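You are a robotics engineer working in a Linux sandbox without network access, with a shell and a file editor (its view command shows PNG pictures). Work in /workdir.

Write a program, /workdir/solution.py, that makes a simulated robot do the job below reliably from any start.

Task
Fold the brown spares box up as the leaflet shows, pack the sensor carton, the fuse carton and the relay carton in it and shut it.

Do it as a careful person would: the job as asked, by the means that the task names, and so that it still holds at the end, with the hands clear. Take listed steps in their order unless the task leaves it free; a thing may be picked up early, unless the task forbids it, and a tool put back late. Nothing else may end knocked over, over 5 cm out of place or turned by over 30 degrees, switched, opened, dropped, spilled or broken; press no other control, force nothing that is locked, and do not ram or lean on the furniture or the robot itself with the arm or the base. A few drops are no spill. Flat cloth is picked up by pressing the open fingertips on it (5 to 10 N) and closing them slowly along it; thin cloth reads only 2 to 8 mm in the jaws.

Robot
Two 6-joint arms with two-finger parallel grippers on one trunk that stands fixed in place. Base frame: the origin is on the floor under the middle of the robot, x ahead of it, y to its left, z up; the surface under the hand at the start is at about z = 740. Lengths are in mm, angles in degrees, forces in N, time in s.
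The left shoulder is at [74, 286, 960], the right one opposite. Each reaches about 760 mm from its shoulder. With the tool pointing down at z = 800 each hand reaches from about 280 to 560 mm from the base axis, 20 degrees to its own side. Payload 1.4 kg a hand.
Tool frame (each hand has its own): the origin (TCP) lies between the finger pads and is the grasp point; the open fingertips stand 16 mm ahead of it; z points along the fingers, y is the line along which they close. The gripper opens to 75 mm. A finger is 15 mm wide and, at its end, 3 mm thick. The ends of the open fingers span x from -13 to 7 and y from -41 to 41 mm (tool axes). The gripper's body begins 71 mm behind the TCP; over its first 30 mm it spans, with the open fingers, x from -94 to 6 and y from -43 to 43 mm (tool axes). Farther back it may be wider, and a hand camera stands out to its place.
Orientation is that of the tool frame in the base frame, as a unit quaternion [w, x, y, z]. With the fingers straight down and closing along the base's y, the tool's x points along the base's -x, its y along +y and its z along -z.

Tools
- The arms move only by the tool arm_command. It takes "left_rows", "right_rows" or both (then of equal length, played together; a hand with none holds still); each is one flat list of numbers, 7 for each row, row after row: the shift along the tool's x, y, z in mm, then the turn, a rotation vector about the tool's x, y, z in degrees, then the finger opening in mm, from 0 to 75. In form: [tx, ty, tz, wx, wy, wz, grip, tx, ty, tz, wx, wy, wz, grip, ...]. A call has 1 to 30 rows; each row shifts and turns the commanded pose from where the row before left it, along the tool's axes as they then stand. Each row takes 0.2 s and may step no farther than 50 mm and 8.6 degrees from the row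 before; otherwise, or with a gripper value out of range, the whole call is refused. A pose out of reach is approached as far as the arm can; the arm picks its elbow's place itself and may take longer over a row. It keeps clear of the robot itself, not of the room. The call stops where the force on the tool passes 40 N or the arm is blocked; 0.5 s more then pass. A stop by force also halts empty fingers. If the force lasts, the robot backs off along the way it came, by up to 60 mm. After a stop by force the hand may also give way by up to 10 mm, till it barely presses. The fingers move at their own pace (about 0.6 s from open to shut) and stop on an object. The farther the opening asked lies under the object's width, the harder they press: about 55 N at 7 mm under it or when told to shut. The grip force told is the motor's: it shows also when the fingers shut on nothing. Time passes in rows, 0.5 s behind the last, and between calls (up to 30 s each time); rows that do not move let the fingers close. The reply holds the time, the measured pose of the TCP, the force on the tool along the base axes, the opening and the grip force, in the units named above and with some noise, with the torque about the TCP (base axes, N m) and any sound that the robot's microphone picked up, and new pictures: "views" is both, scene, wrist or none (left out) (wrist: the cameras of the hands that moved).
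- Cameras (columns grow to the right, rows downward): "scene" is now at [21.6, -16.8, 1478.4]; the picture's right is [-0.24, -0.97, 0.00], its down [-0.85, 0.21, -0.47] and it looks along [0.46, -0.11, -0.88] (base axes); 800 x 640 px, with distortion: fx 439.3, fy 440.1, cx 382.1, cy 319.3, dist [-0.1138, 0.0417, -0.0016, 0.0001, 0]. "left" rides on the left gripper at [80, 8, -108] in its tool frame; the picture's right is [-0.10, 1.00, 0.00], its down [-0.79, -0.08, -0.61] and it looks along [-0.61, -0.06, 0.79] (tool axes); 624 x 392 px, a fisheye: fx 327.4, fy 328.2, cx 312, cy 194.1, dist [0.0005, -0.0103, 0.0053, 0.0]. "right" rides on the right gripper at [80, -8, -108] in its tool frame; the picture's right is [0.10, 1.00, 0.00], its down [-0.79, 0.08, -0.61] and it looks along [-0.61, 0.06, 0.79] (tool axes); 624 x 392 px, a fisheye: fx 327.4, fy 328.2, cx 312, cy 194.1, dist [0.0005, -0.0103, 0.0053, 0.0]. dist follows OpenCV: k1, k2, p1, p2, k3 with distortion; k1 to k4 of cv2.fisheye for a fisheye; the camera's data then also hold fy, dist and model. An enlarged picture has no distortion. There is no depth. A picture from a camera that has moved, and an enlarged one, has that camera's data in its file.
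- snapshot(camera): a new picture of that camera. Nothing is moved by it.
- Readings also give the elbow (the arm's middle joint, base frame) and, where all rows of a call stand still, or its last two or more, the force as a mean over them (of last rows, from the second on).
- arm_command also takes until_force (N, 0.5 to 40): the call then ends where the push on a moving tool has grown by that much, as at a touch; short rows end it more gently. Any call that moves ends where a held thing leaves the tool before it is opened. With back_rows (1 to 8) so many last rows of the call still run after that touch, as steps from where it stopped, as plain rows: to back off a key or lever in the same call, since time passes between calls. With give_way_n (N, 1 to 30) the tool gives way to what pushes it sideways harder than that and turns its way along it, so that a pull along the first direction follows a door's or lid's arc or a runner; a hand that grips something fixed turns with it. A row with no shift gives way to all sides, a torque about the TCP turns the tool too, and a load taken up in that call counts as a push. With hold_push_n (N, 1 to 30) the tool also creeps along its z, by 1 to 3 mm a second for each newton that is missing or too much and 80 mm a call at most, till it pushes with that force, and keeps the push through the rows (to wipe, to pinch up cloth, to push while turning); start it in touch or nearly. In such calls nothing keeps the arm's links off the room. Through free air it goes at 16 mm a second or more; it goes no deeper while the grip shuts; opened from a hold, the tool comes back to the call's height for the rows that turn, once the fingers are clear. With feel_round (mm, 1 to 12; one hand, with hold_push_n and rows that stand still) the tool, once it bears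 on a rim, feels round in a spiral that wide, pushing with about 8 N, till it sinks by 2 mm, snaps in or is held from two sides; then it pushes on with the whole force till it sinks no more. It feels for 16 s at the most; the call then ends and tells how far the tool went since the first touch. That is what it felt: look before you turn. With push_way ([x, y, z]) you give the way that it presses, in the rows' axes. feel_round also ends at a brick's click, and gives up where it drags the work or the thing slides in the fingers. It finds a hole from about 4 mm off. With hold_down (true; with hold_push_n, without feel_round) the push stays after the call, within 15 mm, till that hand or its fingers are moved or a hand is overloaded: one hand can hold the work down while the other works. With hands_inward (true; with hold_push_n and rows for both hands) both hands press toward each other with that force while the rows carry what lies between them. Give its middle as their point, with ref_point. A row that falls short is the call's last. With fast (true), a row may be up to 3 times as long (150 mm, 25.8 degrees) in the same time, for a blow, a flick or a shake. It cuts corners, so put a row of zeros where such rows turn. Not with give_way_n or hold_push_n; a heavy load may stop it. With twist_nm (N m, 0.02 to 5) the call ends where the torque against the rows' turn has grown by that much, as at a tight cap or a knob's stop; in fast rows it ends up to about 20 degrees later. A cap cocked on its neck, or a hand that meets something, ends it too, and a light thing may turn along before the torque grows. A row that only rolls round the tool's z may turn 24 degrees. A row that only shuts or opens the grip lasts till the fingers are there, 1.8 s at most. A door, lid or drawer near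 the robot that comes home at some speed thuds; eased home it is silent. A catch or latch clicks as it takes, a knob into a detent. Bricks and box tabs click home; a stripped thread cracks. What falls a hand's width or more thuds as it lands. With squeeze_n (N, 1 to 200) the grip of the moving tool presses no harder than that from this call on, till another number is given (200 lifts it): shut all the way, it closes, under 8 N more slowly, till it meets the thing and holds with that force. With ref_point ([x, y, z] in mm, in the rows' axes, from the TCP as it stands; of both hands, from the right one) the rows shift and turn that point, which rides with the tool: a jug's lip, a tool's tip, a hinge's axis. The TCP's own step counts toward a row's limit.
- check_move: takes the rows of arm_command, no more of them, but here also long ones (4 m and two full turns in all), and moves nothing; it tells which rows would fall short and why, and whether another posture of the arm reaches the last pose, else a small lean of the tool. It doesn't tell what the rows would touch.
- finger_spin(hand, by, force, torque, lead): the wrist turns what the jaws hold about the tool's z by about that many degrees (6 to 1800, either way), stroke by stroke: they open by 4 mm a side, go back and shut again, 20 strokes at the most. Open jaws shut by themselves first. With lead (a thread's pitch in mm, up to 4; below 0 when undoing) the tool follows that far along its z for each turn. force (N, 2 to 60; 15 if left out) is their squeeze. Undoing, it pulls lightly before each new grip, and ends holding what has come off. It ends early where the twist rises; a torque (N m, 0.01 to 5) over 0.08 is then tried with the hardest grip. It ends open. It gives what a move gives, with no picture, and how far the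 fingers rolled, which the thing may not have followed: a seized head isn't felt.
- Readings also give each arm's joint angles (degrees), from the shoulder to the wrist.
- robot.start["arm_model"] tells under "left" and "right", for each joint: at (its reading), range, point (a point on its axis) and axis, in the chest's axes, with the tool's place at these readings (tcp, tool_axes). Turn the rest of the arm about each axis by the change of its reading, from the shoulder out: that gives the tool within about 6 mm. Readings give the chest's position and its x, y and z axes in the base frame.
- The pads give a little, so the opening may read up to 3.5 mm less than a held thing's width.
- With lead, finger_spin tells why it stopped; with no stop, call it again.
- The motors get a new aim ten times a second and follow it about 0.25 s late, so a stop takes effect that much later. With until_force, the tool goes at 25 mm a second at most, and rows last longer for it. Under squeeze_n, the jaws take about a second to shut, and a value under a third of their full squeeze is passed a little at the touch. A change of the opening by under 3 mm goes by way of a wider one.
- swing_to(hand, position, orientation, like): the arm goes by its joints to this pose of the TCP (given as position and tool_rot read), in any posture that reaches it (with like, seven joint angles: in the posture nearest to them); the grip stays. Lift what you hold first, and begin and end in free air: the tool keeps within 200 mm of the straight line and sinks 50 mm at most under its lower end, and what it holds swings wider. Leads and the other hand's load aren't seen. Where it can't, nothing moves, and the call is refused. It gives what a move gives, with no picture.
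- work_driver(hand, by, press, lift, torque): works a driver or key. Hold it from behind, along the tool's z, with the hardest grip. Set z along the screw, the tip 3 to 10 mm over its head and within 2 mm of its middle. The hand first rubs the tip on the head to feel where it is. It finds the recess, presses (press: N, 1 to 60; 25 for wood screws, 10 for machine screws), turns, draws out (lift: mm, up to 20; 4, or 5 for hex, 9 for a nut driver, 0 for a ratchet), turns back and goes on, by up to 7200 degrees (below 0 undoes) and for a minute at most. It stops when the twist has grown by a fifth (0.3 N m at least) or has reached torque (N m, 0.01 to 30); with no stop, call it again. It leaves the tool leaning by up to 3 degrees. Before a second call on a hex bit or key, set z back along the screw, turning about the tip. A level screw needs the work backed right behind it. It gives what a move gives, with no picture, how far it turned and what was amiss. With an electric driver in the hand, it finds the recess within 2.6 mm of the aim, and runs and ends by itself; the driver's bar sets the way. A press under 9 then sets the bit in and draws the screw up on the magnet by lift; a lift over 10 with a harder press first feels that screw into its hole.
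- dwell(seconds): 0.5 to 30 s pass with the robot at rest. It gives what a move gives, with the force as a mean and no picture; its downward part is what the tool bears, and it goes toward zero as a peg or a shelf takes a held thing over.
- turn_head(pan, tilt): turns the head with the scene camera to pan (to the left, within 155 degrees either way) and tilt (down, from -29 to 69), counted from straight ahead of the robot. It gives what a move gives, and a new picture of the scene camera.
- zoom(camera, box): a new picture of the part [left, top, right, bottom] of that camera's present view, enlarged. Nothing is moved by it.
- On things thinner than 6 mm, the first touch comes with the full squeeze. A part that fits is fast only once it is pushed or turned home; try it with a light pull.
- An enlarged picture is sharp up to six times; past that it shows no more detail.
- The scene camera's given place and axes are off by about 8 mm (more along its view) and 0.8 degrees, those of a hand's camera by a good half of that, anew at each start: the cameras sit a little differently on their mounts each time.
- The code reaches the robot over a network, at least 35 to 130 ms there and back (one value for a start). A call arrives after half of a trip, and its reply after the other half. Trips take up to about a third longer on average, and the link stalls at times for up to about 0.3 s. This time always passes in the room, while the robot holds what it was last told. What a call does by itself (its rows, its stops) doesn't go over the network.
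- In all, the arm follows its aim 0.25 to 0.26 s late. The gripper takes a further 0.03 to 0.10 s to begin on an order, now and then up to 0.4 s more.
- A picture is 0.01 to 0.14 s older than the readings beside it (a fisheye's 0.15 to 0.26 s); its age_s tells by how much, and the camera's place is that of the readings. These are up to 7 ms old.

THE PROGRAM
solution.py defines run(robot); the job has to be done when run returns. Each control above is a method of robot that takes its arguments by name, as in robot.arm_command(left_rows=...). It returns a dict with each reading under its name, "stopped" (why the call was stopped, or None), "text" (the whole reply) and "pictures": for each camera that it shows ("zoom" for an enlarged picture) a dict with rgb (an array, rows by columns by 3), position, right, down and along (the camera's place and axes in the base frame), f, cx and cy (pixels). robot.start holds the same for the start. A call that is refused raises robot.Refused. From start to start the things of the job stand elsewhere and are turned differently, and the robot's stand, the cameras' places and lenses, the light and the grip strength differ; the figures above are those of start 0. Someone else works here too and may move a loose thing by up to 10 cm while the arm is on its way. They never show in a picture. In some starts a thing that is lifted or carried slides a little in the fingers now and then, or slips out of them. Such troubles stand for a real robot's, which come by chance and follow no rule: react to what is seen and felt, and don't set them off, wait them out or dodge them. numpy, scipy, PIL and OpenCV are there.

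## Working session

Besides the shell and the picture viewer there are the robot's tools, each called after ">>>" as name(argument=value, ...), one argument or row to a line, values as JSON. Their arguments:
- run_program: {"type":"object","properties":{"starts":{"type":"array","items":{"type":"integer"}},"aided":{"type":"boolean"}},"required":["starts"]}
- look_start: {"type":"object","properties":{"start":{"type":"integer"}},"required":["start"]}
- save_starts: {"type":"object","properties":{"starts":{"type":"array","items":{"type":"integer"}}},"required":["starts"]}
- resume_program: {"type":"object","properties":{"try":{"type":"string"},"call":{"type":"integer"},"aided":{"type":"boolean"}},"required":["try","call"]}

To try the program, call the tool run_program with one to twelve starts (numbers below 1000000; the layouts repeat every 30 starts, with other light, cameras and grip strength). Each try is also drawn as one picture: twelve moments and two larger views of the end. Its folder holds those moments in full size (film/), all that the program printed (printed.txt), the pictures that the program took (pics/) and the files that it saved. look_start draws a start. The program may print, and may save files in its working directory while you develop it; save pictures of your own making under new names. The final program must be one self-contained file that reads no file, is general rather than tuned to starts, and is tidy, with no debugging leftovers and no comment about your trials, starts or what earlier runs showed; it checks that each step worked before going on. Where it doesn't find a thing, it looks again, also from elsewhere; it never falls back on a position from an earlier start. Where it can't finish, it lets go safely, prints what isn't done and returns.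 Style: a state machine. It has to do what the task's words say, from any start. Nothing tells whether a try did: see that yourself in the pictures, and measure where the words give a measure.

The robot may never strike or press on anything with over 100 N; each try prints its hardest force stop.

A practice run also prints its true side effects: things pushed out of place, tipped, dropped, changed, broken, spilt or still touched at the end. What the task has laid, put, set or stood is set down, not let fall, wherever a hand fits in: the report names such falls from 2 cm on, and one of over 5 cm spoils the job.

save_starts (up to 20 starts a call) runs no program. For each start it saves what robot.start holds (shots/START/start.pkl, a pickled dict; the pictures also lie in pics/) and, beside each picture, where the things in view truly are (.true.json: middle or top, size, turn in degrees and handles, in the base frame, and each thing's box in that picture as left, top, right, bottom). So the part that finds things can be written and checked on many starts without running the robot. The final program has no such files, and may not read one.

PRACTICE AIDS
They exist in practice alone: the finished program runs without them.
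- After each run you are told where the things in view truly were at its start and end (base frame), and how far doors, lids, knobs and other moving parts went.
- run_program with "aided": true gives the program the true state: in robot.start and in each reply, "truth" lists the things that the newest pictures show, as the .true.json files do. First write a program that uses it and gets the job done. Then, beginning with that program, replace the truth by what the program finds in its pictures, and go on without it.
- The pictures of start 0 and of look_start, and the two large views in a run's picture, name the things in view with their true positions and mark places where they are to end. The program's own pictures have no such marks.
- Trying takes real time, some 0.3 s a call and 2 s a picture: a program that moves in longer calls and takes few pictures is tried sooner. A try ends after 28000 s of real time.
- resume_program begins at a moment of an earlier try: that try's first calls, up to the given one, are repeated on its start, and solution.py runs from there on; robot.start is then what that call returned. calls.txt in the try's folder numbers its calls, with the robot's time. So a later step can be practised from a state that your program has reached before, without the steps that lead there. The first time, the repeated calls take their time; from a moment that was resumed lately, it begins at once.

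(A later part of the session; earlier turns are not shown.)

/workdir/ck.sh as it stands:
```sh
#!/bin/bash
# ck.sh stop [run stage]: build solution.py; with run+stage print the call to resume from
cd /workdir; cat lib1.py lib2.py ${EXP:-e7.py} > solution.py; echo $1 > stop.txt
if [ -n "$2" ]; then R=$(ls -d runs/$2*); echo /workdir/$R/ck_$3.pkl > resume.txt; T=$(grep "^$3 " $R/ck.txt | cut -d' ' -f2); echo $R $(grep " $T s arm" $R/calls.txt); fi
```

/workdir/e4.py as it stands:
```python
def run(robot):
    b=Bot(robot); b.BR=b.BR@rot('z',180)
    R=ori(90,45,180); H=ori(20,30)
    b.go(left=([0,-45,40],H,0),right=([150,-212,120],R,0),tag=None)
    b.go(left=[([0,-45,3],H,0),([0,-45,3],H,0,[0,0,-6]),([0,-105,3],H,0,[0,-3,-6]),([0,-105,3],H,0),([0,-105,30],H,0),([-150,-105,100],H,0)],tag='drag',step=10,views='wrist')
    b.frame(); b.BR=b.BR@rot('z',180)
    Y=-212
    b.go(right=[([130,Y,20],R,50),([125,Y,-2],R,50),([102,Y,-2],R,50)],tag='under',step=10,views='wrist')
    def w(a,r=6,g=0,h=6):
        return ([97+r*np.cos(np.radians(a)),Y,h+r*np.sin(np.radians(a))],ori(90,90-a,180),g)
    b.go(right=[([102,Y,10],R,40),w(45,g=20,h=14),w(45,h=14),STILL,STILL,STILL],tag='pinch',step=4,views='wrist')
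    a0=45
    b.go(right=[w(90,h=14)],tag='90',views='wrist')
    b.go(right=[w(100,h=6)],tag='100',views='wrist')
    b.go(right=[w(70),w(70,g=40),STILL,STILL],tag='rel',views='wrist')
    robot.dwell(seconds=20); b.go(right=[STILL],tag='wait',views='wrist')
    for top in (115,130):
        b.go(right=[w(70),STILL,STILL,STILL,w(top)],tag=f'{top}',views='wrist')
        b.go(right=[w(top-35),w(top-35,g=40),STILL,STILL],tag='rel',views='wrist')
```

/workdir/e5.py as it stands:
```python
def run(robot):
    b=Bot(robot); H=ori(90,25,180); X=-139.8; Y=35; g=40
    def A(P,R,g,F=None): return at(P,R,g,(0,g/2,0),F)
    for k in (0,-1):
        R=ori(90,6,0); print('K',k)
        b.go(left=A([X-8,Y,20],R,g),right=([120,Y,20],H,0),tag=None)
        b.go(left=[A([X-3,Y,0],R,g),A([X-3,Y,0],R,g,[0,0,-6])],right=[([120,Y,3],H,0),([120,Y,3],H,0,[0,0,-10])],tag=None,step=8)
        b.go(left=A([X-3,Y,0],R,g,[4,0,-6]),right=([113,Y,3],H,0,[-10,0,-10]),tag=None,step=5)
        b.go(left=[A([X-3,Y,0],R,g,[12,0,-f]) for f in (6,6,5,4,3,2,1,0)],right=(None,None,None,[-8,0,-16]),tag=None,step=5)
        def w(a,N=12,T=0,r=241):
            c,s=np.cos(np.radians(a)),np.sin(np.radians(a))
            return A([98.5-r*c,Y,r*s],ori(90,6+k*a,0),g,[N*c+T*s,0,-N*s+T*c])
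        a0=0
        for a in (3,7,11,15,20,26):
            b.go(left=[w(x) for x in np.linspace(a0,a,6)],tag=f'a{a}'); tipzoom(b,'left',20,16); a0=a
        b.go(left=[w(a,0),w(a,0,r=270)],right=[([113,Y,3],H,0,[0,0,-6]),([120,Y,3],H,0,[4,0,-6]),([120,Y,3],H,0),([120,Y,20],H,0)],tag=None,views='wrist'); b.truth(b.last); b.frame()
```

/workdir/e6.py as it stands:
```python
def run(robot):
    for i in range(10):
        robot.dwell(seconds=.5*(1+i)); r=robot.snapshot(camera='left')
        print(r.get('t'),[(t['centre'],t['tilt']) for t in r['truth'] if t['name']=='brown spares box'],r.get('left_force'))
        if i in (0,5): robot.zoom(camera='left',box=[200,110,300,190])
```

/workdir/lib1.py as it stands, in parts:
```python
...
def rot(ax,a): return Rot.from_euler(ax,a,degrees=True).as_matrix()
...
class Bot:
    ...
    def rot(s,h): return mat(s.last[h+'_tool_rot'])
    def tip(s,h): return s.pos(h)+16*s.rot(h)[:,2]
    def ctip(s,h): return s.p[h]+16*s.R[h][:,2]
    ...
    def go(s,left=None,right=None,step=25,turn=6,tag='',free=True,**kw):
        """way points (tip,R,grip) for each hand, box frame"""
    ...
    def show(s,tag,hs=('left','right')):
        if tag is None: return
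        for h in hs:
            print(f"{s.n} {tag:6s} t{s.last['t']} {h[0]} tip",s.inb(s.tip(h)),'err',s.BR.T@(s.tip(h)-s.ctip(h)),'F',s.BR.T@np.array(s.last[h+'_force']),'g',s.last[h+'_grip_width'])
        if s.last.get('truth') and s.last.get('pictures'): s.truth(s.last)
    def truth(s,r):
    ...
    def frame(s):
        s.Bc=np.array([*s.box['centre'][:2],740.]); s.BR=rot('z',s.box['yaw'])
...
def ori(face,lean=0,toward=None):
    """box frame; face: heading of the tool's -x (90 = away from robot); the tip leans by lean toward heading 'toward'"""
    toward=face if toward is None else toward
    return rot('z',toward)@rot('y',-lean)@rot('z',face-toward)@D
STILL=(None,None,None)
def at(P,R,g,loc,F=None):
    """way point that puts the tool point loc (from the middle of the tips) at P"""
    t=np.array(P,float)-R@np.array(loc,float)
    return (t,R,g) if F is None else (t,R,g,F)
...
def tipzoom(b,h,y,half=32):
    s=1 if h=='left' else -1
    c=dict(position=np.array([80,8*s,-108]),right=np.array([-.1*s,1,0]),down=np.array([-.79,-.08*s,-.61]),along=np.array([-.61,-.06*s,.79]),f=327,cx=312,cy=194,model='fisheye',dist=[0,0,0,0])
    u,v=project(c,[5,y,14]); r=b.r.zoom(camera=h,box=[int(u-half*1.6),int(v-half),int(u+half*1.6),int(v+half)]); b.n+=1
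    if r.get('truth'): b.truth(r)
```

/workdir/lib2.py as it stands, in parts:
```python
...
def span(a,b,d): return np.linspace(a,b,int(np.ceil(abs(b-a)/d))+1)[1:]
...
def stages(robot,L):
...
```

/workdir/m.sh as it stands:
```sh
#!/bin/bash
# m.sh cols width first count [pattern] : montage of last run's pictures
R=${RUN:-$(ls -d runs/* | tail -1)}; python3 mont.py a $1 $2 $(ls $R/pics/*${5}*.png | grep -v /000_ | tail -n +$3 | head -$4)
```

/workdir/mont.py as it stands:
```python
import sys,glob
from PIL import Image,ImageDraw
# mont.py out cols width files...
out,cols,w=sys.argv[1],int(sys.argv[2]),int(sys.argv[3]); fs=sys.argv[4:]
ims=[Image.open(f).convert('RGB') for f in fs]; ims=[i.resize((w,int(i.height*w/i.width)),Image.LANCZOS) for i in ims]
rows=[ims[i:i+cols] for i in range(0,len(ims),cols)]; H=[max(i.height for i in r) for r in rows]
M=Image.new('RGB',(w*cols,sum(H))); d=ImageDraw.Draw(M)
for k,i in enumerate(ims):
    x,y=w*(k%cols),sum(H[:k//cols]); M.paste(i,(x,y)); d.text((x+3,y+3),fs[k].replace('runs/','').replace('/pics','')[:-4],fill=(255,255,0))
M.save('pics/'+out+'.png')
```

View /workdir/pics/a.png

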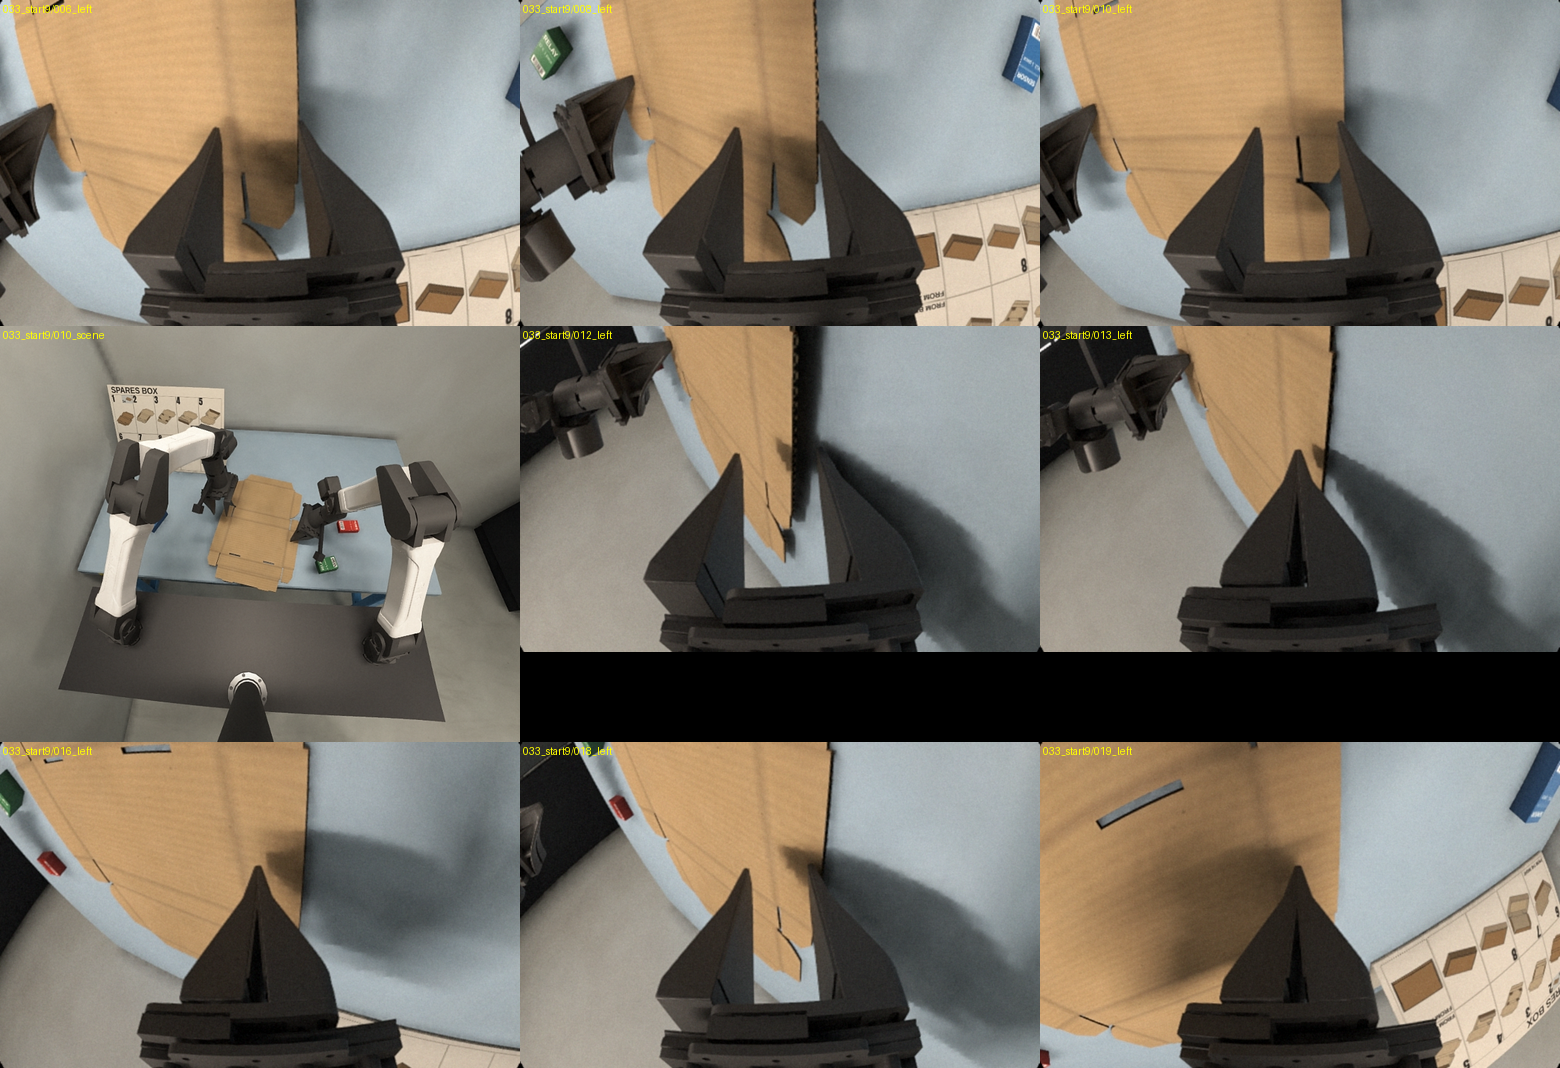

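>>> resume_program(
  try="033_start9",
  call=12,
  aided=true,
)

```text
start 9: the program ran to its end; ended at 90 s after 12 calls; force stops 1, the hardest at 40 N; side effects: spares box is still touched; picture: runs/034_start9/film.png
truly, at the start (base frame, mm): brown spares box middle [382.0, -9.0, 741.0], turned -100.0 degrees; sensor carton middle [440.0, 360.0, 752.0], turned -113.0 degrees; brown spares box inside top [383.0, -9.0, 743.0], turned -100.0 degrees; fuse carton middle [457.0, -315.0, 750.0], turned -175.0 degrees; relay carton middle [311.0, -227.0, 753.0], turned 16.0 degrees; brown spares box left front ear middle [312.0, 126.0, 741.0], turned to 0.0 degrees (shut 90.0, open 0.0); brown spares box front wall middle [292.0, 7.0, 741.0], turned to -0.0 degrees (shut 90.0, open 0.0); brown spares box left side middle [403.0, 110.0, 741.0], turned to 0.0 degrees (shut 90.0, open 0.0); brown spares box wall top middle [270.0, 11.0, 741.0], turned to -0.0 degrees (shut 90.0, open 0.0); brown spares box inner wall middle [249.0, 15.0, 741.0], turned to -0.0 degrees (shut 90.0, open 0.0); brown spares box left back ear middle [491.0, 94.0, 741.0], turned to 0.0 degrees (shut 90.0, open 0.0); brown spares box back wall middle [471.0, -24.0, 741.0], turned to -0.0 degrees (shut 90.0, open 0.0); brown spares box right front ear middle [271.0, -111.0, 741.0], turned to 0.0 degrees (shut 90.0, open 0.0); brown spares box right side middle [361.0, -127.0, 741.0], turned to 0.0 degrees (shut 90.0, open 0.0); brown spares box right back ear middle [449.0, -143.0, 741.0], turned to 0.0 degrees (shut 90.0, open 0.0); brown spares box left lid wing middle [577.0, 70.0, 741.0], turned to 0.0 degrees (shut 90.0, open 0.0)
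truly, at the end (base frame, mm): brown spares box middle [383.0, -11.0, 741.0], turned -100.0 degrees; sensor carton middle [440.0, 360.0, 752.0], turned -113.0 degrees; brown spares box inside top [385.0, -12.0, 743.0], turned -100.0 degrees; fuse carton middle [457.0, -315.0, 750.0], turned -175.0 degrees; relay carton middle [311.0, -227.0, 753.0], turned 16.0 degrees; brown spares box right side middle [365.0, -118.0, 759.0], turned to 68.4 degrees (shut 90.0, open 0.0); brown spares box right back ear middle [453.0, -134.0, 759.0], turned to -1.4 degrees (shut 90.0, open 0.0); brown spares box back wall middle [473.0, -27.0, 741.0], turned to 0.1 degrees (shut 90.0, open 0.0); brown spares box front wall middle [294.0, 4.0, 742.0], turned to 0.3 degrees (shut 90.0, open 0.0); brown spares box right front ear middle [274.0, -103.0, 759.0], turned to -1.4 degrees (shut 90.0, open 0.0); brown spares box wall top middle [272.0, 8.0, 742.0], turned to -0.0 degrees (shut 90.0, open 0.0); brown spares box left side middle [404.0, 108.0, 742.0], turned to 0.8 degrees (shut 90.0, open 0.0); brown spares box inner wall middle [250.0, 12.0, 742.0], turned to -0.0 degrees (shut 90.0, open 0.0); brown spares box left back ear middle [492.0, 92.0, 742.0], turned to 0.1 degrees (shut 90.0, open 0.0); brown spares box right lid wing middle [540.0, -151.0, 742.0], turned to 1.4 degrees (shut 90.0, open 0.0); brown spares box left front ear middle [313.0, 123.0, 742.0], turned to 0.1 degrees (shut 90.0, open 0.0)
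truly, parts that move: brown spares box left front ear turns from 90 (shut) to 0 (open) degrees: 0 at the start, 0 to 0.1 on the way, 0.1 at the end; brown spares box front wall turns from 90 (shut) to 0 (open) degrees: -0 at the start, -0 to 0.4 on the way, 0.3 at the end; brown spares box left side turns from 90 (shut) to 0 (open) degrees: 0 at the start, 0 to 4 on the way, 0.8 at the end; brown spares box wall top turns from 90 (shut) to 0 (open) degrees: -0 at the start, -0 to -0 on the way, -0 at the end; brown spares box inner wall turns from 90 (shut) to 0 (open) degrees: -0 at the start, -0 to -0 on the way, -0 at the end; brown spares box left back ear turns from 90 (shut) to 0 (open) degrees: 0 at the start, 0 to 0.1 on the way, 0.1 at the end; brown spares box back wall turns from 90 (shut) to 0 (open) degrees: -0 at the start, -0 to 10 on the way, 0.1 at the end; brown spares box right front ear turns from 90 (shut) to 0 (open) degrees: 0 at the start, -1.4 to 0.1 on the way, -1.4 at the end
       RS=10 box [383, -11, 742] -100 tilt 0
1 hold   t38.3 l tip [25.2  2.4  0.7] err [-4.8  2.4 -2.3] F [-1.6  1.1 17.6] g 0.0
1 hold   t38.3 r tip [153.6  21.8  -0.8] err [ 1.6 -8.2 -0.8] F [2.1 0.8 5. ] g 0.0
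       RLW=1 RS=10 box [383, -11, 741] -100 tilt 0
2 in     t40.2 r tip [138.6  23.    0.7] err [ 0.6 -7.   0.7] F [ 7.4 -2.7  0.5] g 0.0
       RLW=1 RS=9 box [383, -11, 741] -100 tilt 0
3 60     t43.4 r tip [119.4  23.2  30.1] err [-1.2 -6.8  1.5] F [ 3.6  0.  -7.9] g 0.0
       RLW=1 RS=64 box [383, -11, 741] -100 tilt 0
4 rel    t45.4 r tip [138.8  23.1  10.1] err [ 4.3 -6.9  5.9] F [ 1.8 -0.3  3.4] g 0.0
       RLW=1 RS=21 box [383, -11, 741] -100 tilt 0
5 90     t49.5 r tip [112.5  23.2  28.3] err [ 8.  -6.8 -3.2] F [ 6.5 -1.5 -2.6] g 0.0
       RLW=1 RS=72 box [383, -11, 741] -100 tilt 0
6 rel    t51.7 r tip [130.7  22.6  11.6] err [-0.5 -7.4  5.2] F [-1.3 -0.6  1.9] g 0.0
       RLW=1 RS=35 box [383, -11, 741] -100 tilt 0
7 120    t56.3 r tip [97.2 21.6 26. ] err [ 8.1 -8.4 -3. ] F [ 7.4 -4.2  2. ] g 0.0
       RLW=1 RS=102 box [383, -11, 741] -100 tilt 0
8 rel    t59.1 r tip [129.5  24.6  12.7] err [-1.8 -5.4  6.3] F [-0.8 -0.1  3.1] g 0.0
       RLW=1 RS=50 box [383, -11, 741] -100 tilt 0
9 150    t64.8 r tip [80.5 21.5 22.2] err [ 3.5 -8.5  3.1] F [ 5.7 -5.3  5.6] g 0.0
       RLW=1 RS=135 box [383, -11, 741] -100 tilt 0
10 rel    t68.2 r tip [130.9  23.6  12.9] err [-0.4 -6.4  6.5] F [-0.7 -0.   2.6] g 0.0
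       RBE=-1 RFE=-1 RLW=1 RS=68 box [383, -11, 741] -100 tilt 0
11 wait   t89.6 r tip [131.8  24.2  11.9] err [ 0.5 -5.8  5.5] F [-0.1  0.1  1.9] g 0.0
```

```bash
cd /workdir && cat runs/034_start9/calls.txt | tail -4 | cut -c1-150; ./m.sh 4 400 1 12 right; cat > e8.py <<'E'
def run(robot):
    b=Bot(robot); b.Bc=np.array([384,-10,740.]); b.BR=rot('z',-100)
    Y=30;R2=ori(90,45,180); H=ori(90,35,0)
    b.go(left=[([0,0,3],H,0,[0,0,-1])][:0]+[STILL],tag=None)
    def w(a,r=30,R=R2):
        c,s=np.cos(np.radians(a)),np.sin(np.radians(a))
        return ([101.5+r*c+3*s,Y,max(0,1.5+r*s-3*c)],R,0)
    def push(a0,top,t):
        b.go(right=[w(a) for a in span(a0,top,8)]+[(*w(top),5*np.array([-np.sin(np.radians(top)),0,np.cos(np.radians(top))]))],tag=str(top),views='wrist')
        if t: b.r.dwell(seconds=t); b.go(right=[STILL],tag=f'wait{t}',views='wrist')
        b.go(right=[w(a) for a in span(top,40,12)],tag='rel',views='wrist')
    push(20,150,0); push(40,150,0); push(40,150,20); push(40,180,0); push(40,180,10)
E
EXP=e8.py ./ck.sh none
```

```text
21 64.8 s arm_command
22 68.2 s arm_command
23 88.8 s dwell
24 89.6 s arm_command
```

View /workdir/pics/a.png

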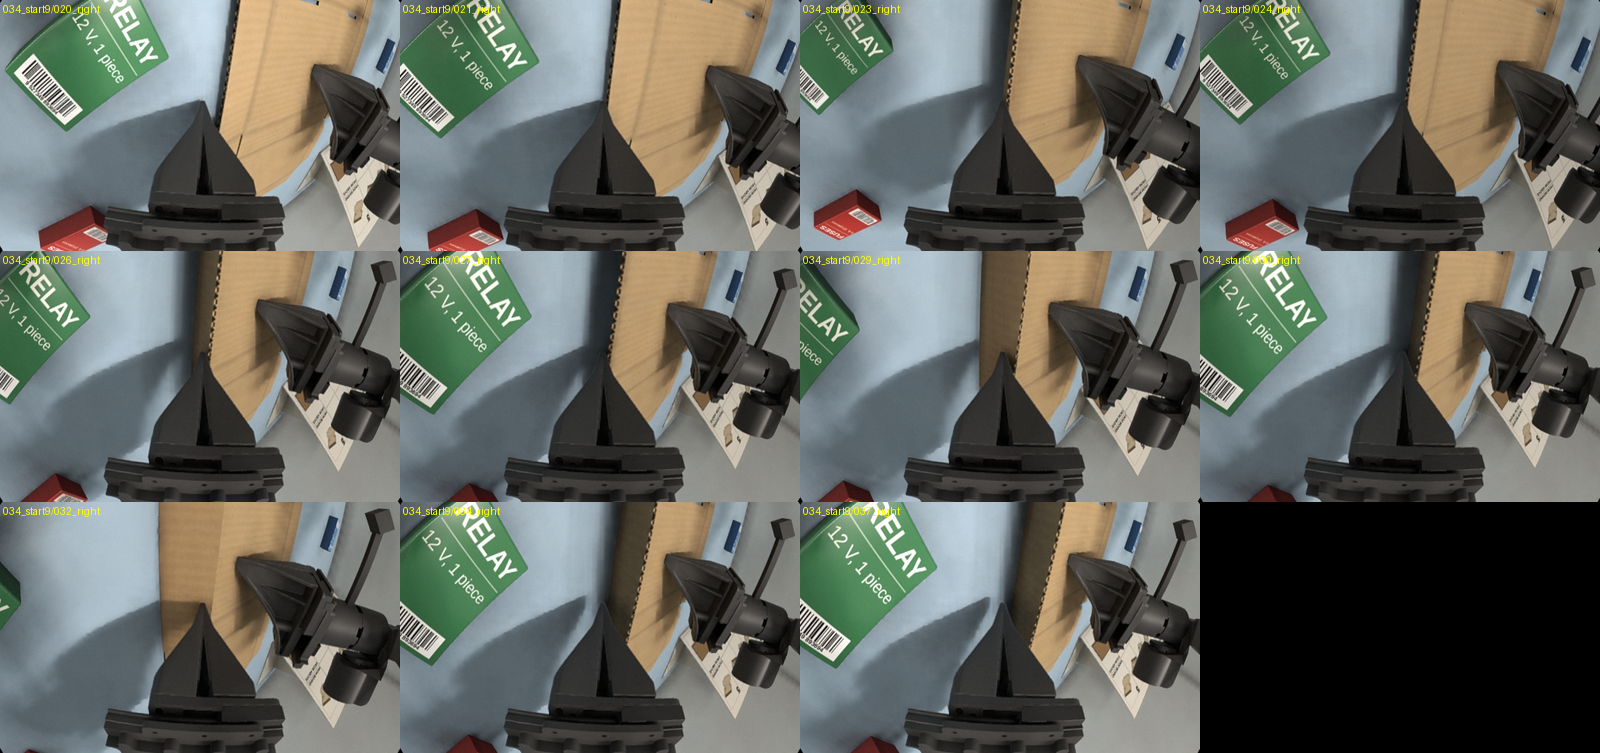

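>>> resume_program(
  try="034_start9",
  call=22,
  aided=true,
)

```text
start 9: the program ran to its end; ended at 136 s after 15 calls; force stops 0; side effects: spares box is still touched; picture: runs/035_start9/film.png
truly, at the start (base frame, mm): brown spares box middle [382.0, -9.0, 741.0], turned -100.0 degrees; sensor carton middle [440.0, 360.0, 752.0], turned -113.0 degrees; brown spares box inside top [383.0, -9.0, 743.0], turned -100.0 degrees; fuse carton middle [457.0, -315.0, 750.0], turned -175.0 degrees; relay carton middle [311.0, -227.0, 753.0], turned 16.0 degrees; brown spares box left front ear middle [312.0, 126.0, 741.0], turned to 0.0 degrees (shut 90.0, open 0.0); brown spares box front wall middle [292.0, 7.0, 741.0], turned to -0.0 degrees (shut 90.0, open 0.0); brown spares box left side middle [403.0, 110.0, 741.0], turned to 0.0 degrees (shut 90.0, open 0.0); brown spares box wall top middle [270.0, 11.0, 741.0], turned to -0.0 degrees (shut 90.0, open 0.0); brown spares box inner wall middle [249.0, 15.0, 741.0], turned to -0.0 degrees (shut 90.0, open 0.0); brown spares box left back ear middle [491.0, 94.0, 741.0], turned to 0.0 degrees (shut 90.0, open 0.0); brown spares box back wall middle [471.0, -24.0, 741.0], turned to -0.0 degrees (shut 90.0, open 0.0); brown spares box right front ear middle [271.0, -111.0, 741.0], turned to 0.0 degrees (shut 90.0, open 0.0); brown spares box right side middle [361.0, -127.0, 741.0], turned to 0.0 degrees (shut 90.0, open 0.0); brown spares box right back ear middle [449.0, -143.0, 741.0], turned to 0.0 degrees (shut 90.0, open 0.0); brown spares box left lid wing middle [577.0, 70.0, 741.0], turned to 0.0 degrees (shut 90.0, open 0.0)
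truly, at the end (base frame, mm): brown spares box middle [384.0, -10.0, 741.0], turned -100.0 degrees; sensor carton middle [440.0, 360.0, 752.0], turned -113.0 degrees; brown spares box inside top [385.0, -11.0, 743.0], turned -100.0 degrees; fuse carton middle [457.0, -315.0, 750.0], turned -175.0 degrees; relay carton middle [311.0, -227.0, 753.0], turned 16.0 degrees; brown spares box right side middle [367.0, -109.0, 761.0], turned to 94.2 degrees (shut 90.0, open 0.0); brown spares box right back ear middle [448.0, -137.0, 761.0], turned to -39.1 degrees (shut 90.0, open 0.0); brown spares box back wall middle [473.0, -26.0, 742.0], turned to 0.2 degrees (shut 90.0, open 0.0); brown spares box front wall middle [294.0, 5.0, 742.0], turned to 0.2 degrees (shut 90.0, open 0.0); brown spares box right front ear middle [279.0, -109.0, 761.0], turned to -39.1 degrees (shut 90.0, open 0.0); brown spares box wall top middle [272.0, 9.0, 742.0], turned to -0.0 degrees (shut 90.0, open 0.0); brown spares box left side middle [404.0, 109.0, 742.0], turned to 0.7 degrees (shut 90.0, open 0.0); brown spares box inner wall middle [250.0, 12.0, 742.0], turned to -0.0 degrees (shut 90.0, open 0.0); brown spares box left back ear middle [492.0, 93.0, 742.0], turned to 0.1 degrees (shut 90.0, open 0.0); brown spares box right lid wing middle [541.0, -150.0, 742.0], turned to 1.3 degrees (shut 90.0, open 0.0); brown spares box left front ear middle [313.0, 124.0, 742.0], turned to 0.1 degrees (shut 90.0, open 0.0)
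truly, parts that move: brown spares box left front ear turns from 90 (shut) to 0 (open) degrees: 0 at the start, 0 to 0.1 on the way, 0.1 at the end; brown spares box front wall turns from 90 (shut) to 0 (open) degrees: -0 at the start, -0 to 0.4 on the way, 0.2 at the end; brown spares box left side turns from 90 (shut) to 0 (open) degrees: 0 at the start, 0 to 0.8 on the way, 0.7 at the end; brown spares box wall top turns from 90 (shut) to 0 (open) degrees: -0 at the start, -0 to -0 on the way, -0 at the end; brown spares box inner wall turns from 90 (shut) to 0 (open) degrees: -0 at the start, -0 to -0 on the way, -0 at the end; brown spares box left back ear turns from 90 (shut) to 0 (open) degrees: 0 at the start, 0 to 0.1 on the way, 0.1 at the end; brown spares box back wall turns from 90 (shut) to 0 (open) degrees: -0 at the start, -0 to 0.2 on the way, 0.2 at the end; brown spares box right front ear turns from 90 (shut) to 0 (open) degrees: 0 at the start, -71.1 to 0.1 on the way, -39.1 at the end
       RBE=-1 RFE=-1 RLW=1 RS=68 box [383, -11, 741] -100 tilt 0
2 150    t73.2 r tip [84.9 27.  16.6] err [ 7.8 -3.  -2.5] F [ 7.3 -3.   9.1] g 0.0
       RBE=-3 RFE=-3 RLW=1 RS=136 box [383, -11, 741] -100 tilt 0
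3 rel    t75.9 r tip [126.2  26.7  14.8] err [-0.2 -3.3 -3.7] F [-1.5 -0.6  2.2] g 0.0
       RLW=1 RS=73 box [383, -11, 741] -100 tilt 0
4 150    t79.5 r tip [84.  27.5 17.2] err [ 7.  -2.5 -1.9] F [ 8.4 -3.4  8.9] g 0.0
       RBE=-3 RFE=-3 RLW=1 RS=136 box [383, -11, 741] -100 tilt 0
5 rel    t82.1 r tip [127.7  27.2  14.4] err [ 1.3 -2.8 -4.1] F [-0.5  0.   3.3] g 0.0
       RLW=1 RS=75 box [383, -11, 741] -100 tilt 0
6 150    t85.7 r tip [84.7 26.2 16.7] err [ 7.7 -3.8 -2.4] F [ 8.7 -4.3  9.8] g 0.0
       RBE=-3 RFE=-3 RLW=1 RS=136 box [383, -11, 741] -100 tilt 0
7 wait20 t107.1 r tip [83.2 26.5 15.8] err [ 6.2 -3.5 -3.3] F [ 7.7 -2.9  8.2] g 0.0
       RBE=-11 RFE=-11 RLW=1 RS=140 box [383, -11, 741] -100 tilt 0
8 rel    t109.8 r tip [126.9  26.7  14.6] err [ 0.5 -3.3 -3.9] F [-0.4  0.4  2.5] g 0.0
       RLW=1 RS=83 box [383, -11, 741] -100 tilt 0
9 180    t114.2 r tip [81.5 26.4 14. ] err [10.  -3.6  9.5] F [13.2 -3.3 17. ] g 0.0
       RBE=-18 RFE=-18 RLW=1 RS=143 box [383, -11, 741] -100 tilt 0
10 rel    t117.2 r tip [127.6  26.9  14.6] err [ 1.2 -3.1 -3.9] F [0.3 1.2 1.4] g 0.0
       RBE=-8 RFE=-8 RLW=1 RS=84 box [383, -11, 741] -100 tilt 0
11 180    t121.6 r tip [80.6 27.3 13.4] err [ 9.1 -2.7  8.9] F [13.2 -4.4 16.6] g 0.0
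       RBE=-23 RFE=-23 RLW=1 RS=145 box [383, -11, 741] -100 tilt 0
12 wait10 t133.1 r tip [77.9 27.4  9.1] err [ 6.4 -2.6  4.6] F [ 9.1 -3.4 11.4] g 0.0
       RBE=-71 RFE=-71 RLW=1 RS=158 box [384, -10, 741] -100 tilt 0
13 rel    t136.2 r tip [127.2  27.5  14.9] err [ 0.8 -2.5 -3.6] F [-1.3  0.8  2. ] g 0.0
       RBE=-39 RFE=-39 RLW=1 RS=94 box [384, -10, 741] -100 tilt 0
```

```bash
cd /workdir
cat > e7.py <<'E'
def look(b,tag='look'):
    b.go(left=[STILL],right=[STILL],tag=None,views='both'); b.truth(b.last); b.frame()
def side(b,s):
    H=ori(90,30,0); X=139.8; Y=0; g=30; R=ori(90,8,180)
    def A(P,F=None): return at(P,R,g,(0,-g/2,0),F)
    go(b,s,[A([X+8,Y,70]),A([X+8,Y,20])],[([0,Y,70],H,0),([0,Y,20],H,0)],tag=None)
    go(b,s,[A([X+7,Y,0]),A([X+7,Y,0],[0,0,-5])],[([0,Y,3],H,0),([0,Y,3],H,0,[0,0,-25])],tag='down',step=8)
    go(b,s,[A([X,Y,0],[8,0,-5])]+[A([X,Y,0],[13,0,-f]) for f in (5,5,4,3,2,1,0)],(None,None,None,[6,0,-25]),tag='in',step=3,views='wrist')
    def w(a,r,N,T):
        c,n=np.cos(np.radians(a)),np.sin(np.radians(a))
        return A([101.5+r*c+1.5*n,Y,1.5+r*n-1.5*c],[-N*c-T*n,0,-N*n+T*c])
    go(b,s,[w(a,38.3,13,min(6,a*.5)) for a in span(0,20,1)],tag='20',views='wrist')
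    go(b,s,[w(a,38.3,np.interp(a,[20,50],[13,6]),6) for a in span(20,50,3)],tag='50',views='wrist')
    go(b,s,[w(a,np.interp(a,[50,90],[38,28]),np.interp(a,[50,90],[6,0]),6) for a in span(50,90,5)],tag='90',views='wrist')
    go(b,s,[w(a,29,0,np.interp(a,[90,148],[6,14])) for a in span(90,148,6)],tag='148',views='wrist')
    b.r.dwell(seconds=6); go(b,s,[STILL],tag='held',views='wrist')
    go(b,s,[w(a,29,0,np.interp(a,[90,148],[0,8])) for a in span(148,70,12)]+[A([125,Y,70])],tag='rel',views='wrist')
    go(b,s,None,[([0,Y,3],H,0),([-20,Y,80],H,0)],tag=None)
def side_r(b): side(b,1); look(b)
def side_l(b): side(b,-1); look(b)
def run(robot): stages(robot,[side_r,side_l])
E
./ck.sh none
```

```text
(no output)
```

>>> run_program(
  starts=[9],
  aided=true,
)

```text
start 9: the program ran to its end; ended at 68 s after 26 calls; force stops 0; side effects: none; picture: runs/036_start9/film.png
truly, at the start (base frame, mm): brown spares box middle [382.0, -9.0, 741.0], turned -100.0 degrees; sensor carton middle [440.0, 360.0, 752.0], turned -113.0 degrees; brown spares box inside top [383.0, -9.0, 743.0], turned -100.0 degrees; fuse carton middle [457.0, -315.0, 750.0], turned -175.0 degrees; relay carton middle [311.0, -227.0, 753.0], turned 16.0 degrees; brown spares box left front ear middle [312.0, 126.0, 741.0], turned to 0.0 degrees (shut 90.0, open 0.0); brown spares box front wall middle [292.0, 7.0, 741.0], turned to -0.0 degrees (shut 90.0, open 0.0); brown spares box left side middle [403.0, 110.0, 741.0], turned to 0.0 degrees (shut 90.0, open 0.0); brown spares box wall top middle [270.0, 11.0, 741.0], turned to -0.0 degrees (shut 90.0, open 0.0); brown spares box inner wall middle [249.0, 15.0, 741.0], turned to -0.0 degrees (shut 90.0,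 open 0.0); brown spares box left back ear middle [491.0, 94.0, 741.0], turned to 0.0 degrees (shut 90.0, open 0.0); brown spares box back wall middle [471.0, -24.0, 741.0], turned to -0.0 degrees (shut 90.0, open 0.0); brown spares box right front ear middle [271.0, -111.0, 741.0], turned to 0.0 degrees (shut 90.0, open 0.0); brown spares box right side middle [361.0, -127.0, 741.0], turned to 0.0 degrees (shut 90.0, open 0.0); brown spares box right back ear middle [449.0, -143.0, 741.0], turned to 0.0 degrees (shut 90.0, open 0.0); brown spares box left lid wing middle [577.0, 70.0, 741.0], turned to 0.0 degrees (shut 90.0, open 0.0)
truly, at the end (base frame, mm): brown spares box middle [381.0, -6.0, 741.0], turned -100.0 degrees; sensor carton middle [440.0, 360.0, 752.0], turned -113.0 degrees; brown spares box inside top [383.0, -7.0, 743.0], turned -100.0 degrees; fuse carton middle [457.0, -315.0, 750.0], turned -175.0 degrees; relay carton middle [311.0, -227.0, 753.0], turned 16.0 degrees; brown spares box left side middle [402.0, 112.0, 742.0], turned to 0.1 degrees (shut 90.0, open 0.0); brown spares box left back ear middle [491.0, 96.0, 742.0], turned to 0.1 degrees (shut 90.0, open 0.0); brown spares box left front ear middle [312.0, 128.0, 742.0], turned to 0.0 degrees (shut 90.0, open 0.0); brown spares box front wall middle [292.0, 9.0, 742.0], turned to 0.1 degrees (shut 90.0, open 0.0); brown spares box right side middle [360.0, -125.0, 742.0], turned to 0.5 degrees (shut 90.0, open 0.0); brown spares box back wall middle [471.0, -22.0, 742.0], turned to 0.0 degrees (shut 90.0, open 0.0); brown spares box wall top middle [270.0, 13.0, 742.0], turned to -0.0 degrees (shut 90.0, open 0.0); brown spares box right front ear middle [270.0, -109.0, 742.0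], turned to -0.0 degrees (shut 90.0, open 0.0); brown spares box inner wall middle [248.0, 17.0, 742.0], turned to -0.0 degrees (shut 90.0, open 0.0); brown spares box right back ear middle [449.0, -141.0, 742.0], turned to 0.1 degrees (shut 90.0, open 0.0); brown spares box left lid wing middle [577.0, 72.0, 741.0], turned to -0.0 degrees (shut 90.0, open 0.0)
truly, parts that move: brown spares box left front ear turns from 90 (shut) to 0 (open) degrees: 0 at the start, 0 to 0 on the way, 0 at the end; brown spares box front wall turns from 90 (shut) to 0 (open) degrees: -0 at the start, -0 to 0.1 on the way, 0.1 at the end; brown spares box left side turns from 90 (shut) to 0 (open) degrees: 0 at the start, 0 to 0.1 on the way, 0.1 at the end; brown spares box wall top turns from 90 (shut) to 0 (open) degrees: -0 at the start, -0 to -0 on the way, -0 at the end; brown spares box inner wall turns from 90 (shut) to 0 (open) degrees: -0 at the start, -0 to -0 on the way, -0 at the end; brown spares box left back ear turns from 90 (shut) to 0 (open) degrees: 0 at the start, 0 to 0.1 on the way, 0.1 at the end; brown spares box back wall turns from 90 (shut) to 0 (open) degrees: -0 at the start, -0 to 0.1 on the way, 0 at the end; brown spares box right front ear turns from 90 (shut) to 0 (open) degrees: 0 at the start, 0 to 0 on the way, -0 at the end
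       box [382, -9, 741] -100 tilt 0
== side_r
2 down   t4.8 l tip [ 0.8 -3.9 -0.6] err [ 0.8 -3.9 -3.6] F [-1.3  2.5 21.5] g 0.0
2 down   t4.8 r tip [131.8  -2.6   1.9] err [-0.1 -2.6 -0.2] F [-0.5  1.6  6.8] g 30.0
3 in     t7.6 l tip [ 2.1 -4.6 -0.3] err [ 2.1 -4.6 -3.3] F [-6.8 -0.1 21.8] g 0.0
3 in     t7.6 r tip [137.   -2.7   1.5] err [12.  -2.7 -0.6] F [-2.7 -3.3  4.6] g 29.6
4 20     t12.9 r tip [74.9 10.6 34.5] err [-48.3  10.6  19.2] F [ 1.  -0.4 -3.2] g 30.0
5 50     t15.5 r tip [83.8  5.1 40.3] err [-28.6   5.1   8.4] F [ 1.   0.4 -2.5] g 30.0
6 90     t17.8 r tip [66.1  6.7 42.2] err [-22.    6.7  10.6] F [ 4.  -4.9  0.6] g 30.0
7 148    t20.5 r tip [47.8 -1.7 10.1] err [-15.1  -1.7 -10.1] F [ 2.3 -2.9  0.9] g 30.0
8 held   t27.9 r tip [47.4 -2.3  8.9] err [-15.5  -2.3 -11.3] F [ 2.3 -2.2  1.7] g 30.0
       box [381, -9, 741] -100 tilt 0
9 rel    t30.4 r tip [106.9   3.3  72.9] err [-3.3  3.3  0.8] F [-0.7 -1.4 -1.8] g 30.0
       box [381, -9, 742] -100 tilt 0
== side_l
14 down   t38.3 l tip [-134.2    0.6    1.1] err [-2.3  0.6 -0.9] F [ 0.4 -0.9  6.2] g 29.9
14 down   t38.3 r tip [ 2.6 -5.  -1.3] err [ 2.6 -5.  -4.3] F [ 5.9  0.1 24.8] g 0.0
15 in     t41.0 l tip [-147.5    1.     0.9] err [-22.6   1.   -1.2] F [ 3.2 -5.2  3.9] g 29.8
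15 in     t41.0 r tip [ 1.3 -5.3 -0.6] err [ 1.3 -5.3 -3.6] F [ 9.4 -0.4 23. ] g 0.0
       box [381, -8, 741] -100 tilt 0
16 20     t46.2 l tip [-78.    3.6  26.6] err [45.1  3.6 11.3] F [-0.7  2.3 -1.6] g 30.0
17 50     t48.9 l tip [-83.4  -2.4  32.7] err [29.  -2.4  0.7] F [-0.7 -0.9 -2.3] g 30.0
       box [381, -7, 741] -100 tilt 0
18 90     t51.1 l tip [-66.7   2.6  38.7] err [21.4  2.6  7.1] F [-2.5 -4.6  0.8] g 30.0
19 148    t53.7 l tip [-43.2  -7.    6.5] err [ 19.6  -7.  -13.8] F [-2.4 -5.5  3.2] g 30.0
20 held   t61.1 l tip [-43.4  -7.    6.1] err [ 19.5  -7.  -14.1] F [-3.1 -4.7  3.7] g 30.0
21 rel    t63.7 l tip [-106.3    2.    73.5] err [3.9 2.  1.4] F [ 0.1 -0.7 -3.1] g 30.0
       box [381, -6, 741] -100 tilt 0
```

```bash
cd /workdir && sed -i 's/\[8,0,-5\]/[-8,0,-5]/; s/\[13,0,-f\]/[-13,0,-f]/' e7.py && ./ck.sh none
```

```text
(no output)
```

>>> run_program(
  starts=[9],
  aided=true,
)

```text
start 9: the program ran to its end; ended at 66 s after 26 calls; force stops 0; side effects: none; picture: runs/037_start9/film.png
truly, at the start (base frame, mm): brown spares box middle [382.0, -9.0, 741.0], turned -100.0 degrees; sensor carton middle [440.0, 360.0, 752.0], turned -113.0 degrees; brown spares box inside top [383.0, -9.0, 743.0], turned -100.0 degrees; fuse carton middle [457.0, -315.0, 750.0], turned -175.0 degrees; relay carton middle [311.0, -227.0, 753.0], turned 16.0 degrees; brown spares box left front ear middle [312.0, 126.0, 741.0], turned to 0.0 degrees (shut 90.0, open 0.0); brown spares box front wall middle [292.0, 7.0, 741.0], turned to -0.0 degrees (shut 90.0, open 0.0); brown spares box left side middle [403.0, 110.0, 741.0], turned to 0.0 degrees (shut 90.0, open 0.0); brown spares box wall top middle [270.0,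 11.0, 741.0], turned to -0.0 degrees (shut 90.0, open 0.0); brown spares box inner wall middle [249.0, 15.0, 741.0], turned to -0.0 degrees (shut 90.0, open 0.0); brown spares box left back ear middle [491.0, 94.0, 741.0], turned to 0.0 degrees (shut 90.0, open 0.0); brown spares box back wall middle [471.0, -24.0, 741.0], turned to -0.0 degrees (shut 90.0, open 0.0); brown spares box right front ear middle [271.0, -111.0, 741.0], turned to 0.0 degrees (shut 90.0, open 0.0); brown spares box right side middle [361.0, -127.0, 741.0], turned to 0.0 degrees (shut 90.0, open 0.0); brown spares box right back ear middle [449.0, -143.0, 741.0], turned to 0.0 degrees (shut 90.0, open 0.0); brown spares box left lid wing middle [577.0, 70.0, 741.0], turned to 0.0 degrees (shut 90.0, open 0.0)
truly, at the end (base frame, mm): brown spares box middle [381.0, -7.0, 741.0], turned -100.0 degrees; sensor carton middle [440.0, 360.0, 752.0], turned -113.0 degrees; brown spares box inside top [383.0, -7.0, 743.0], turned -100.0 degrees; fuse carton middle [457.0, -315.0, 750.0], turned -175.0 degrees; relay carton middle [311.0, -227.0, 753.0], turned 16.0 degrees; brown spares box left side middle [402.0, 112.0, 742.0], turned to 0.7 degrees (shut 90.0, open 0.0); brown spares box left back ear middle [491.0, 96.0, 742.0], turned to 0.1 degrees (shut 90.0, open 0.0); brown spares box left front ear middle [312.0, 128.0, 742.0], turned to 0.0 degrees (shut 90.0, open 0.0); brown spares box front wall middle [292.0, 9.0, 742.0], turned to 0.0 degrees (shut 90.0, open 0.0); brown spares box right side middle [360.0, -126.0, 742.0], turned to 0.1 degrees (shut 90.0, open 0.0); brown spares box back wall middle [471.0, -22.0, 742.0], turned to 0.0 degrees (shut 90.0, open 0.0); brown spares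 box wall top middle [270.0, 13.0, 742.0], turned to -0.0 degrees (shut 90.0, open 0.0); brown spares box right front ear middle [270.0, -109.0, 742.0], turned to -0.0 degrees (shut 90.0, open 0.0); brown spares box inner wall middle [248.0, 17.0, 742.0], turned to -0.0 degrees (shut 90.0, open 0.0); brown spares box right back ear middle [449.0, -141.0, 742.0], turned to 0.1 degrees (shut 90.0, open 0.0); brown spares box left lid wing middle [577.0, 72.0, 742.0], turned to -0.0 degrees (shut 90.0, open 0.0)
truly, parts that move: brown spares box left front ear turns from 90 (shut) to 0 (open) degrees: 0 at the start, 0 to 0 on the way, 0 at the end; brown spares box front wall turns from 90 (shut) to 0 (open) degrees: -0 at the start, -0 to -0 on the way, 0 at the end; brown spares box left side turns from 90 (shut) to 0 (open) degrees: 0 at the start, 0 to 0.7 on the way, 0.7 at the end; brown spares box wall top turns from 90 (shut) to 0 (open) degrees: -0 at the start, -0 to -0 on the way, -0 at the end; brown spares box inner wall turns from 90 (shut) to 0 (open) degrees: -0 at the start, -0 to -0 on the way, -0 at the end; brown spares box left back ear turns from 90 (shut) to 0 (open) degrees: 0 at the start, 0 to 0.1 on the way, 0.1 at the end; brown spares box back wall turns from 90 (shut) to 0 (open) degrees: -0 at the start, -0 to 0.1 on the way, 0 at the end; brown spares box right front ear turns from 90 (shut) to 0 (open) degrees: 0 at the start, 0 to 0 on the way, -0 at the end
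       box [382, -9, 741] -100 tilt 0
== side_r
2 down   t4.8 l tip [ 0.7 -3.9 -0.6] err [ 0.7 -3.9 -3.6] F [-1.3  2.6 21.5] g 0.0
2 down   t4.8 r tip [131.8  -2.5   1.9] err [-0.2 -2.5 -0.2] F [-0.3  1.2  6.4] g 30.0
3 in     t7.5 l tip [ 1.9 -4.7 -0.3] err [ 1.9 -4.7 -3.3] F [-6.7  0.1 21.8] g 0.0
3 in     t7.5 r tip [122.1  -2.4   2.8] err [-2.8 -2.4  0.7] F [10.1 -1.7 -0.2] g 30.7
4 20     t12.2 r tip [74.3 10.  36.3] err [-48.9  10.   21. ] F [ 0.7 -0.4 -2.9] g 30.0
5 50     t14.8 r tip [83.1  5.8 41.3] err [-29.3   5.8   9.4] F [ 0.9  0.5 -2.3] g 30.0
6 90     t17.1 r tip [66.4  6.4 42.3] err [-21.7   6.4  10.7] F [ 4.  -4.9  0.7] g 30.0
7 148    t19.7 r tip [50.2 -4.2  8.4] err [-12.7  -4.2 -11.8] F [ 3.3 -3.9  0.9] g 30.0
8 held   t27.1 r tip [49.6 -3.8  8.2] err [-13.3  -3.8 -12. ] F [ 3.8 -2.9  1.6] g 30.0
       box [381, -9, 741] -100 tilt 0
9 rel    t29.6 r tip [107.5   3.4  72.4] err [-2.6  3.4  0.3] F [ 0.1 -1.2 -1.8] g 30.0
       box [381, -9, 742] -100 tilt 0
== side_l
14 down   t37.5 l tip [-133.5    0.6    1.2] err [-1.5  0.6 -0.8] F [-0.3 -0.2  7. ] g 29.9
14 down   t37.5 r tip [ 3.3 -5.7 -1. ] err [ 3.3 -5.7 -4. ] F [ 5.2  0.3 24.7] g 0.0
15 in     t40.1 l tip [-115.1    0.9    2.7] err [9.8 0.9 0.7] F [-8.2 -2.1  0. ] g 30.6
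15 in     t40.1 r tip [ 2.4 -6.1 -0.9] err [ 2.4 -6.1 -3.9] F [10.   0.2 23.5] g 0.0
       box [381, -8, 741] -100 tilt 0
16 20     t45.0 l tip [-77.   -0.4  26.5] err [46.1 -0.4 11.2] F [ 0.2 -1.9 -2.4] g 30.0
17 50     t47.7 l tip [-81.5  -1.5  33.6] err [30.9 -1.5  1.6] F [-0.2  0.3 -4.1] g 30.0
18 90     t49.9 l tip [-67.5   1.5  38.1] err [20.6  1.5  6.5] F [-2.8 -6.8  1.4] g 30.0
19 148    t52.5 l tip [-43.8  -9.3   6.1] err [ 19.1  -9.3 -14.2] F [-3.  -6.1  3.9] g 30.0
       box [381, -7, 741] -100 tilt 0
20 held   t60.0 l tip [-44.1  -9.3   5.9] err [ 18.8  -9.3 -14.3] F [-2.7 -5.3  4. ] g 30.0
21 rel    t62.4 l tip [-106.6    3.1   72.3] err [3.6 3.1 0.2] F [ 1.3 -0.9 -0.8] g 30.0
```

```bash
cd /workdir && ./m.sh 3 520 1 3; grep -n "lean\|ori(" e4.py e5.py e6.py | head -20
```

```text
e4.py:3:    R=ori(90,45,180); H=ori(20,30)
e4.py:10:        return ([97+r*np.cos(np.radians(a)),Y,h+r*np.sin(np.radians(a))],ori(90,90-a,180),g)
e5.py:2:    b=Bot(robot); H=ori(90,25,180); X=-139.8; Y=35; g=40
e5.py:5:        R=ori(90,6,0); print('K',k)
e5.py:12:            return A([98.5-r*c,Y,r*s],ori(90,6+k*a,0),g,[N*c+T*s,0,-N*s+T*c])
```

View /workdir/pics/a.png

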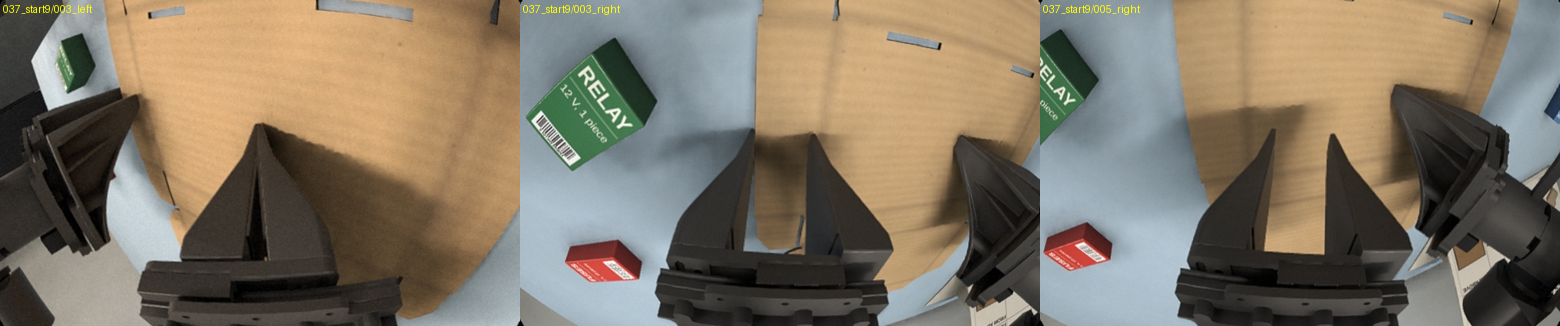

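```bash
cd /workdir && cat > e8.py <<'E'
def run(robot):
    b=Bot(robot); s=-1
    H=ori(90,30,0); X=139.8; Y=0
    go(b,s,[([160,0,70],ori(90),50)],[([-20,Y,70],H,0),([-10,Y,20],H,0)],tag=None)
    go(b,s,None,[([-10,Y,3],H,0),([-10,Y,3],H,0,[0,0,-28])],tag=None,step=8)
    for g,lean,N,kT in ((60,8,13,.3),(60,14,13,.3),(60,14,18,.3),(60,20,13,.3),(0,22,13,.3),(0,35,13,.3)):
        R=ori(90,lean,180); print('TRY',g,lean,N)
        def A(P,F=None): return at(P,R,g,(0,-g/2,0),F)
        go(b,s,[A([X+10,Y,30]),A([X+8,Y,12]),A([X+7,Y,6]),A([X+7,Y,0]),A([X+7,Y,0],[0,0,-5])]+[A([X+3,Y,0],[-3,0,-5]),A([X,Y,0],[-8,0,-5])]+[A([X,Y,0],[-N,0,-f]) for f in (5,5,4,3,2,1,0)],(None,None,None,[6,0,-28]),tag=None)
        b.show('in',['left']); tipzoom(b,'left',g/2)
        def w(a,r,N,T):
            c,n=np.cos(np.radians(a)),np.sin(np.radians(a))
            return A([101.5+r*c+1.5*n,Y,1.5+r*n-1.5*c],[-N*c-T*n,0,-N*n+T*c])
        for a0,a1 in ((0,2),(2,5),(5,10),(10,20)):
            go(b,s,[w(a,38.3,N,min(6,a*kT)) for a in np.linspace(a0,a1,9)[1:]],tag=str(a1)); tipzoom(b,'left',g/2)
            if np.linalg.norm(b.tip('left')-b.ctip('left'))>22: break
        go(b,s,[(None,None,None,[0,0,0]),A([X+10,Y,40])],tag=None)
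E
EXP=e8.py ./ck.sh none
```

```text
(no output)
```

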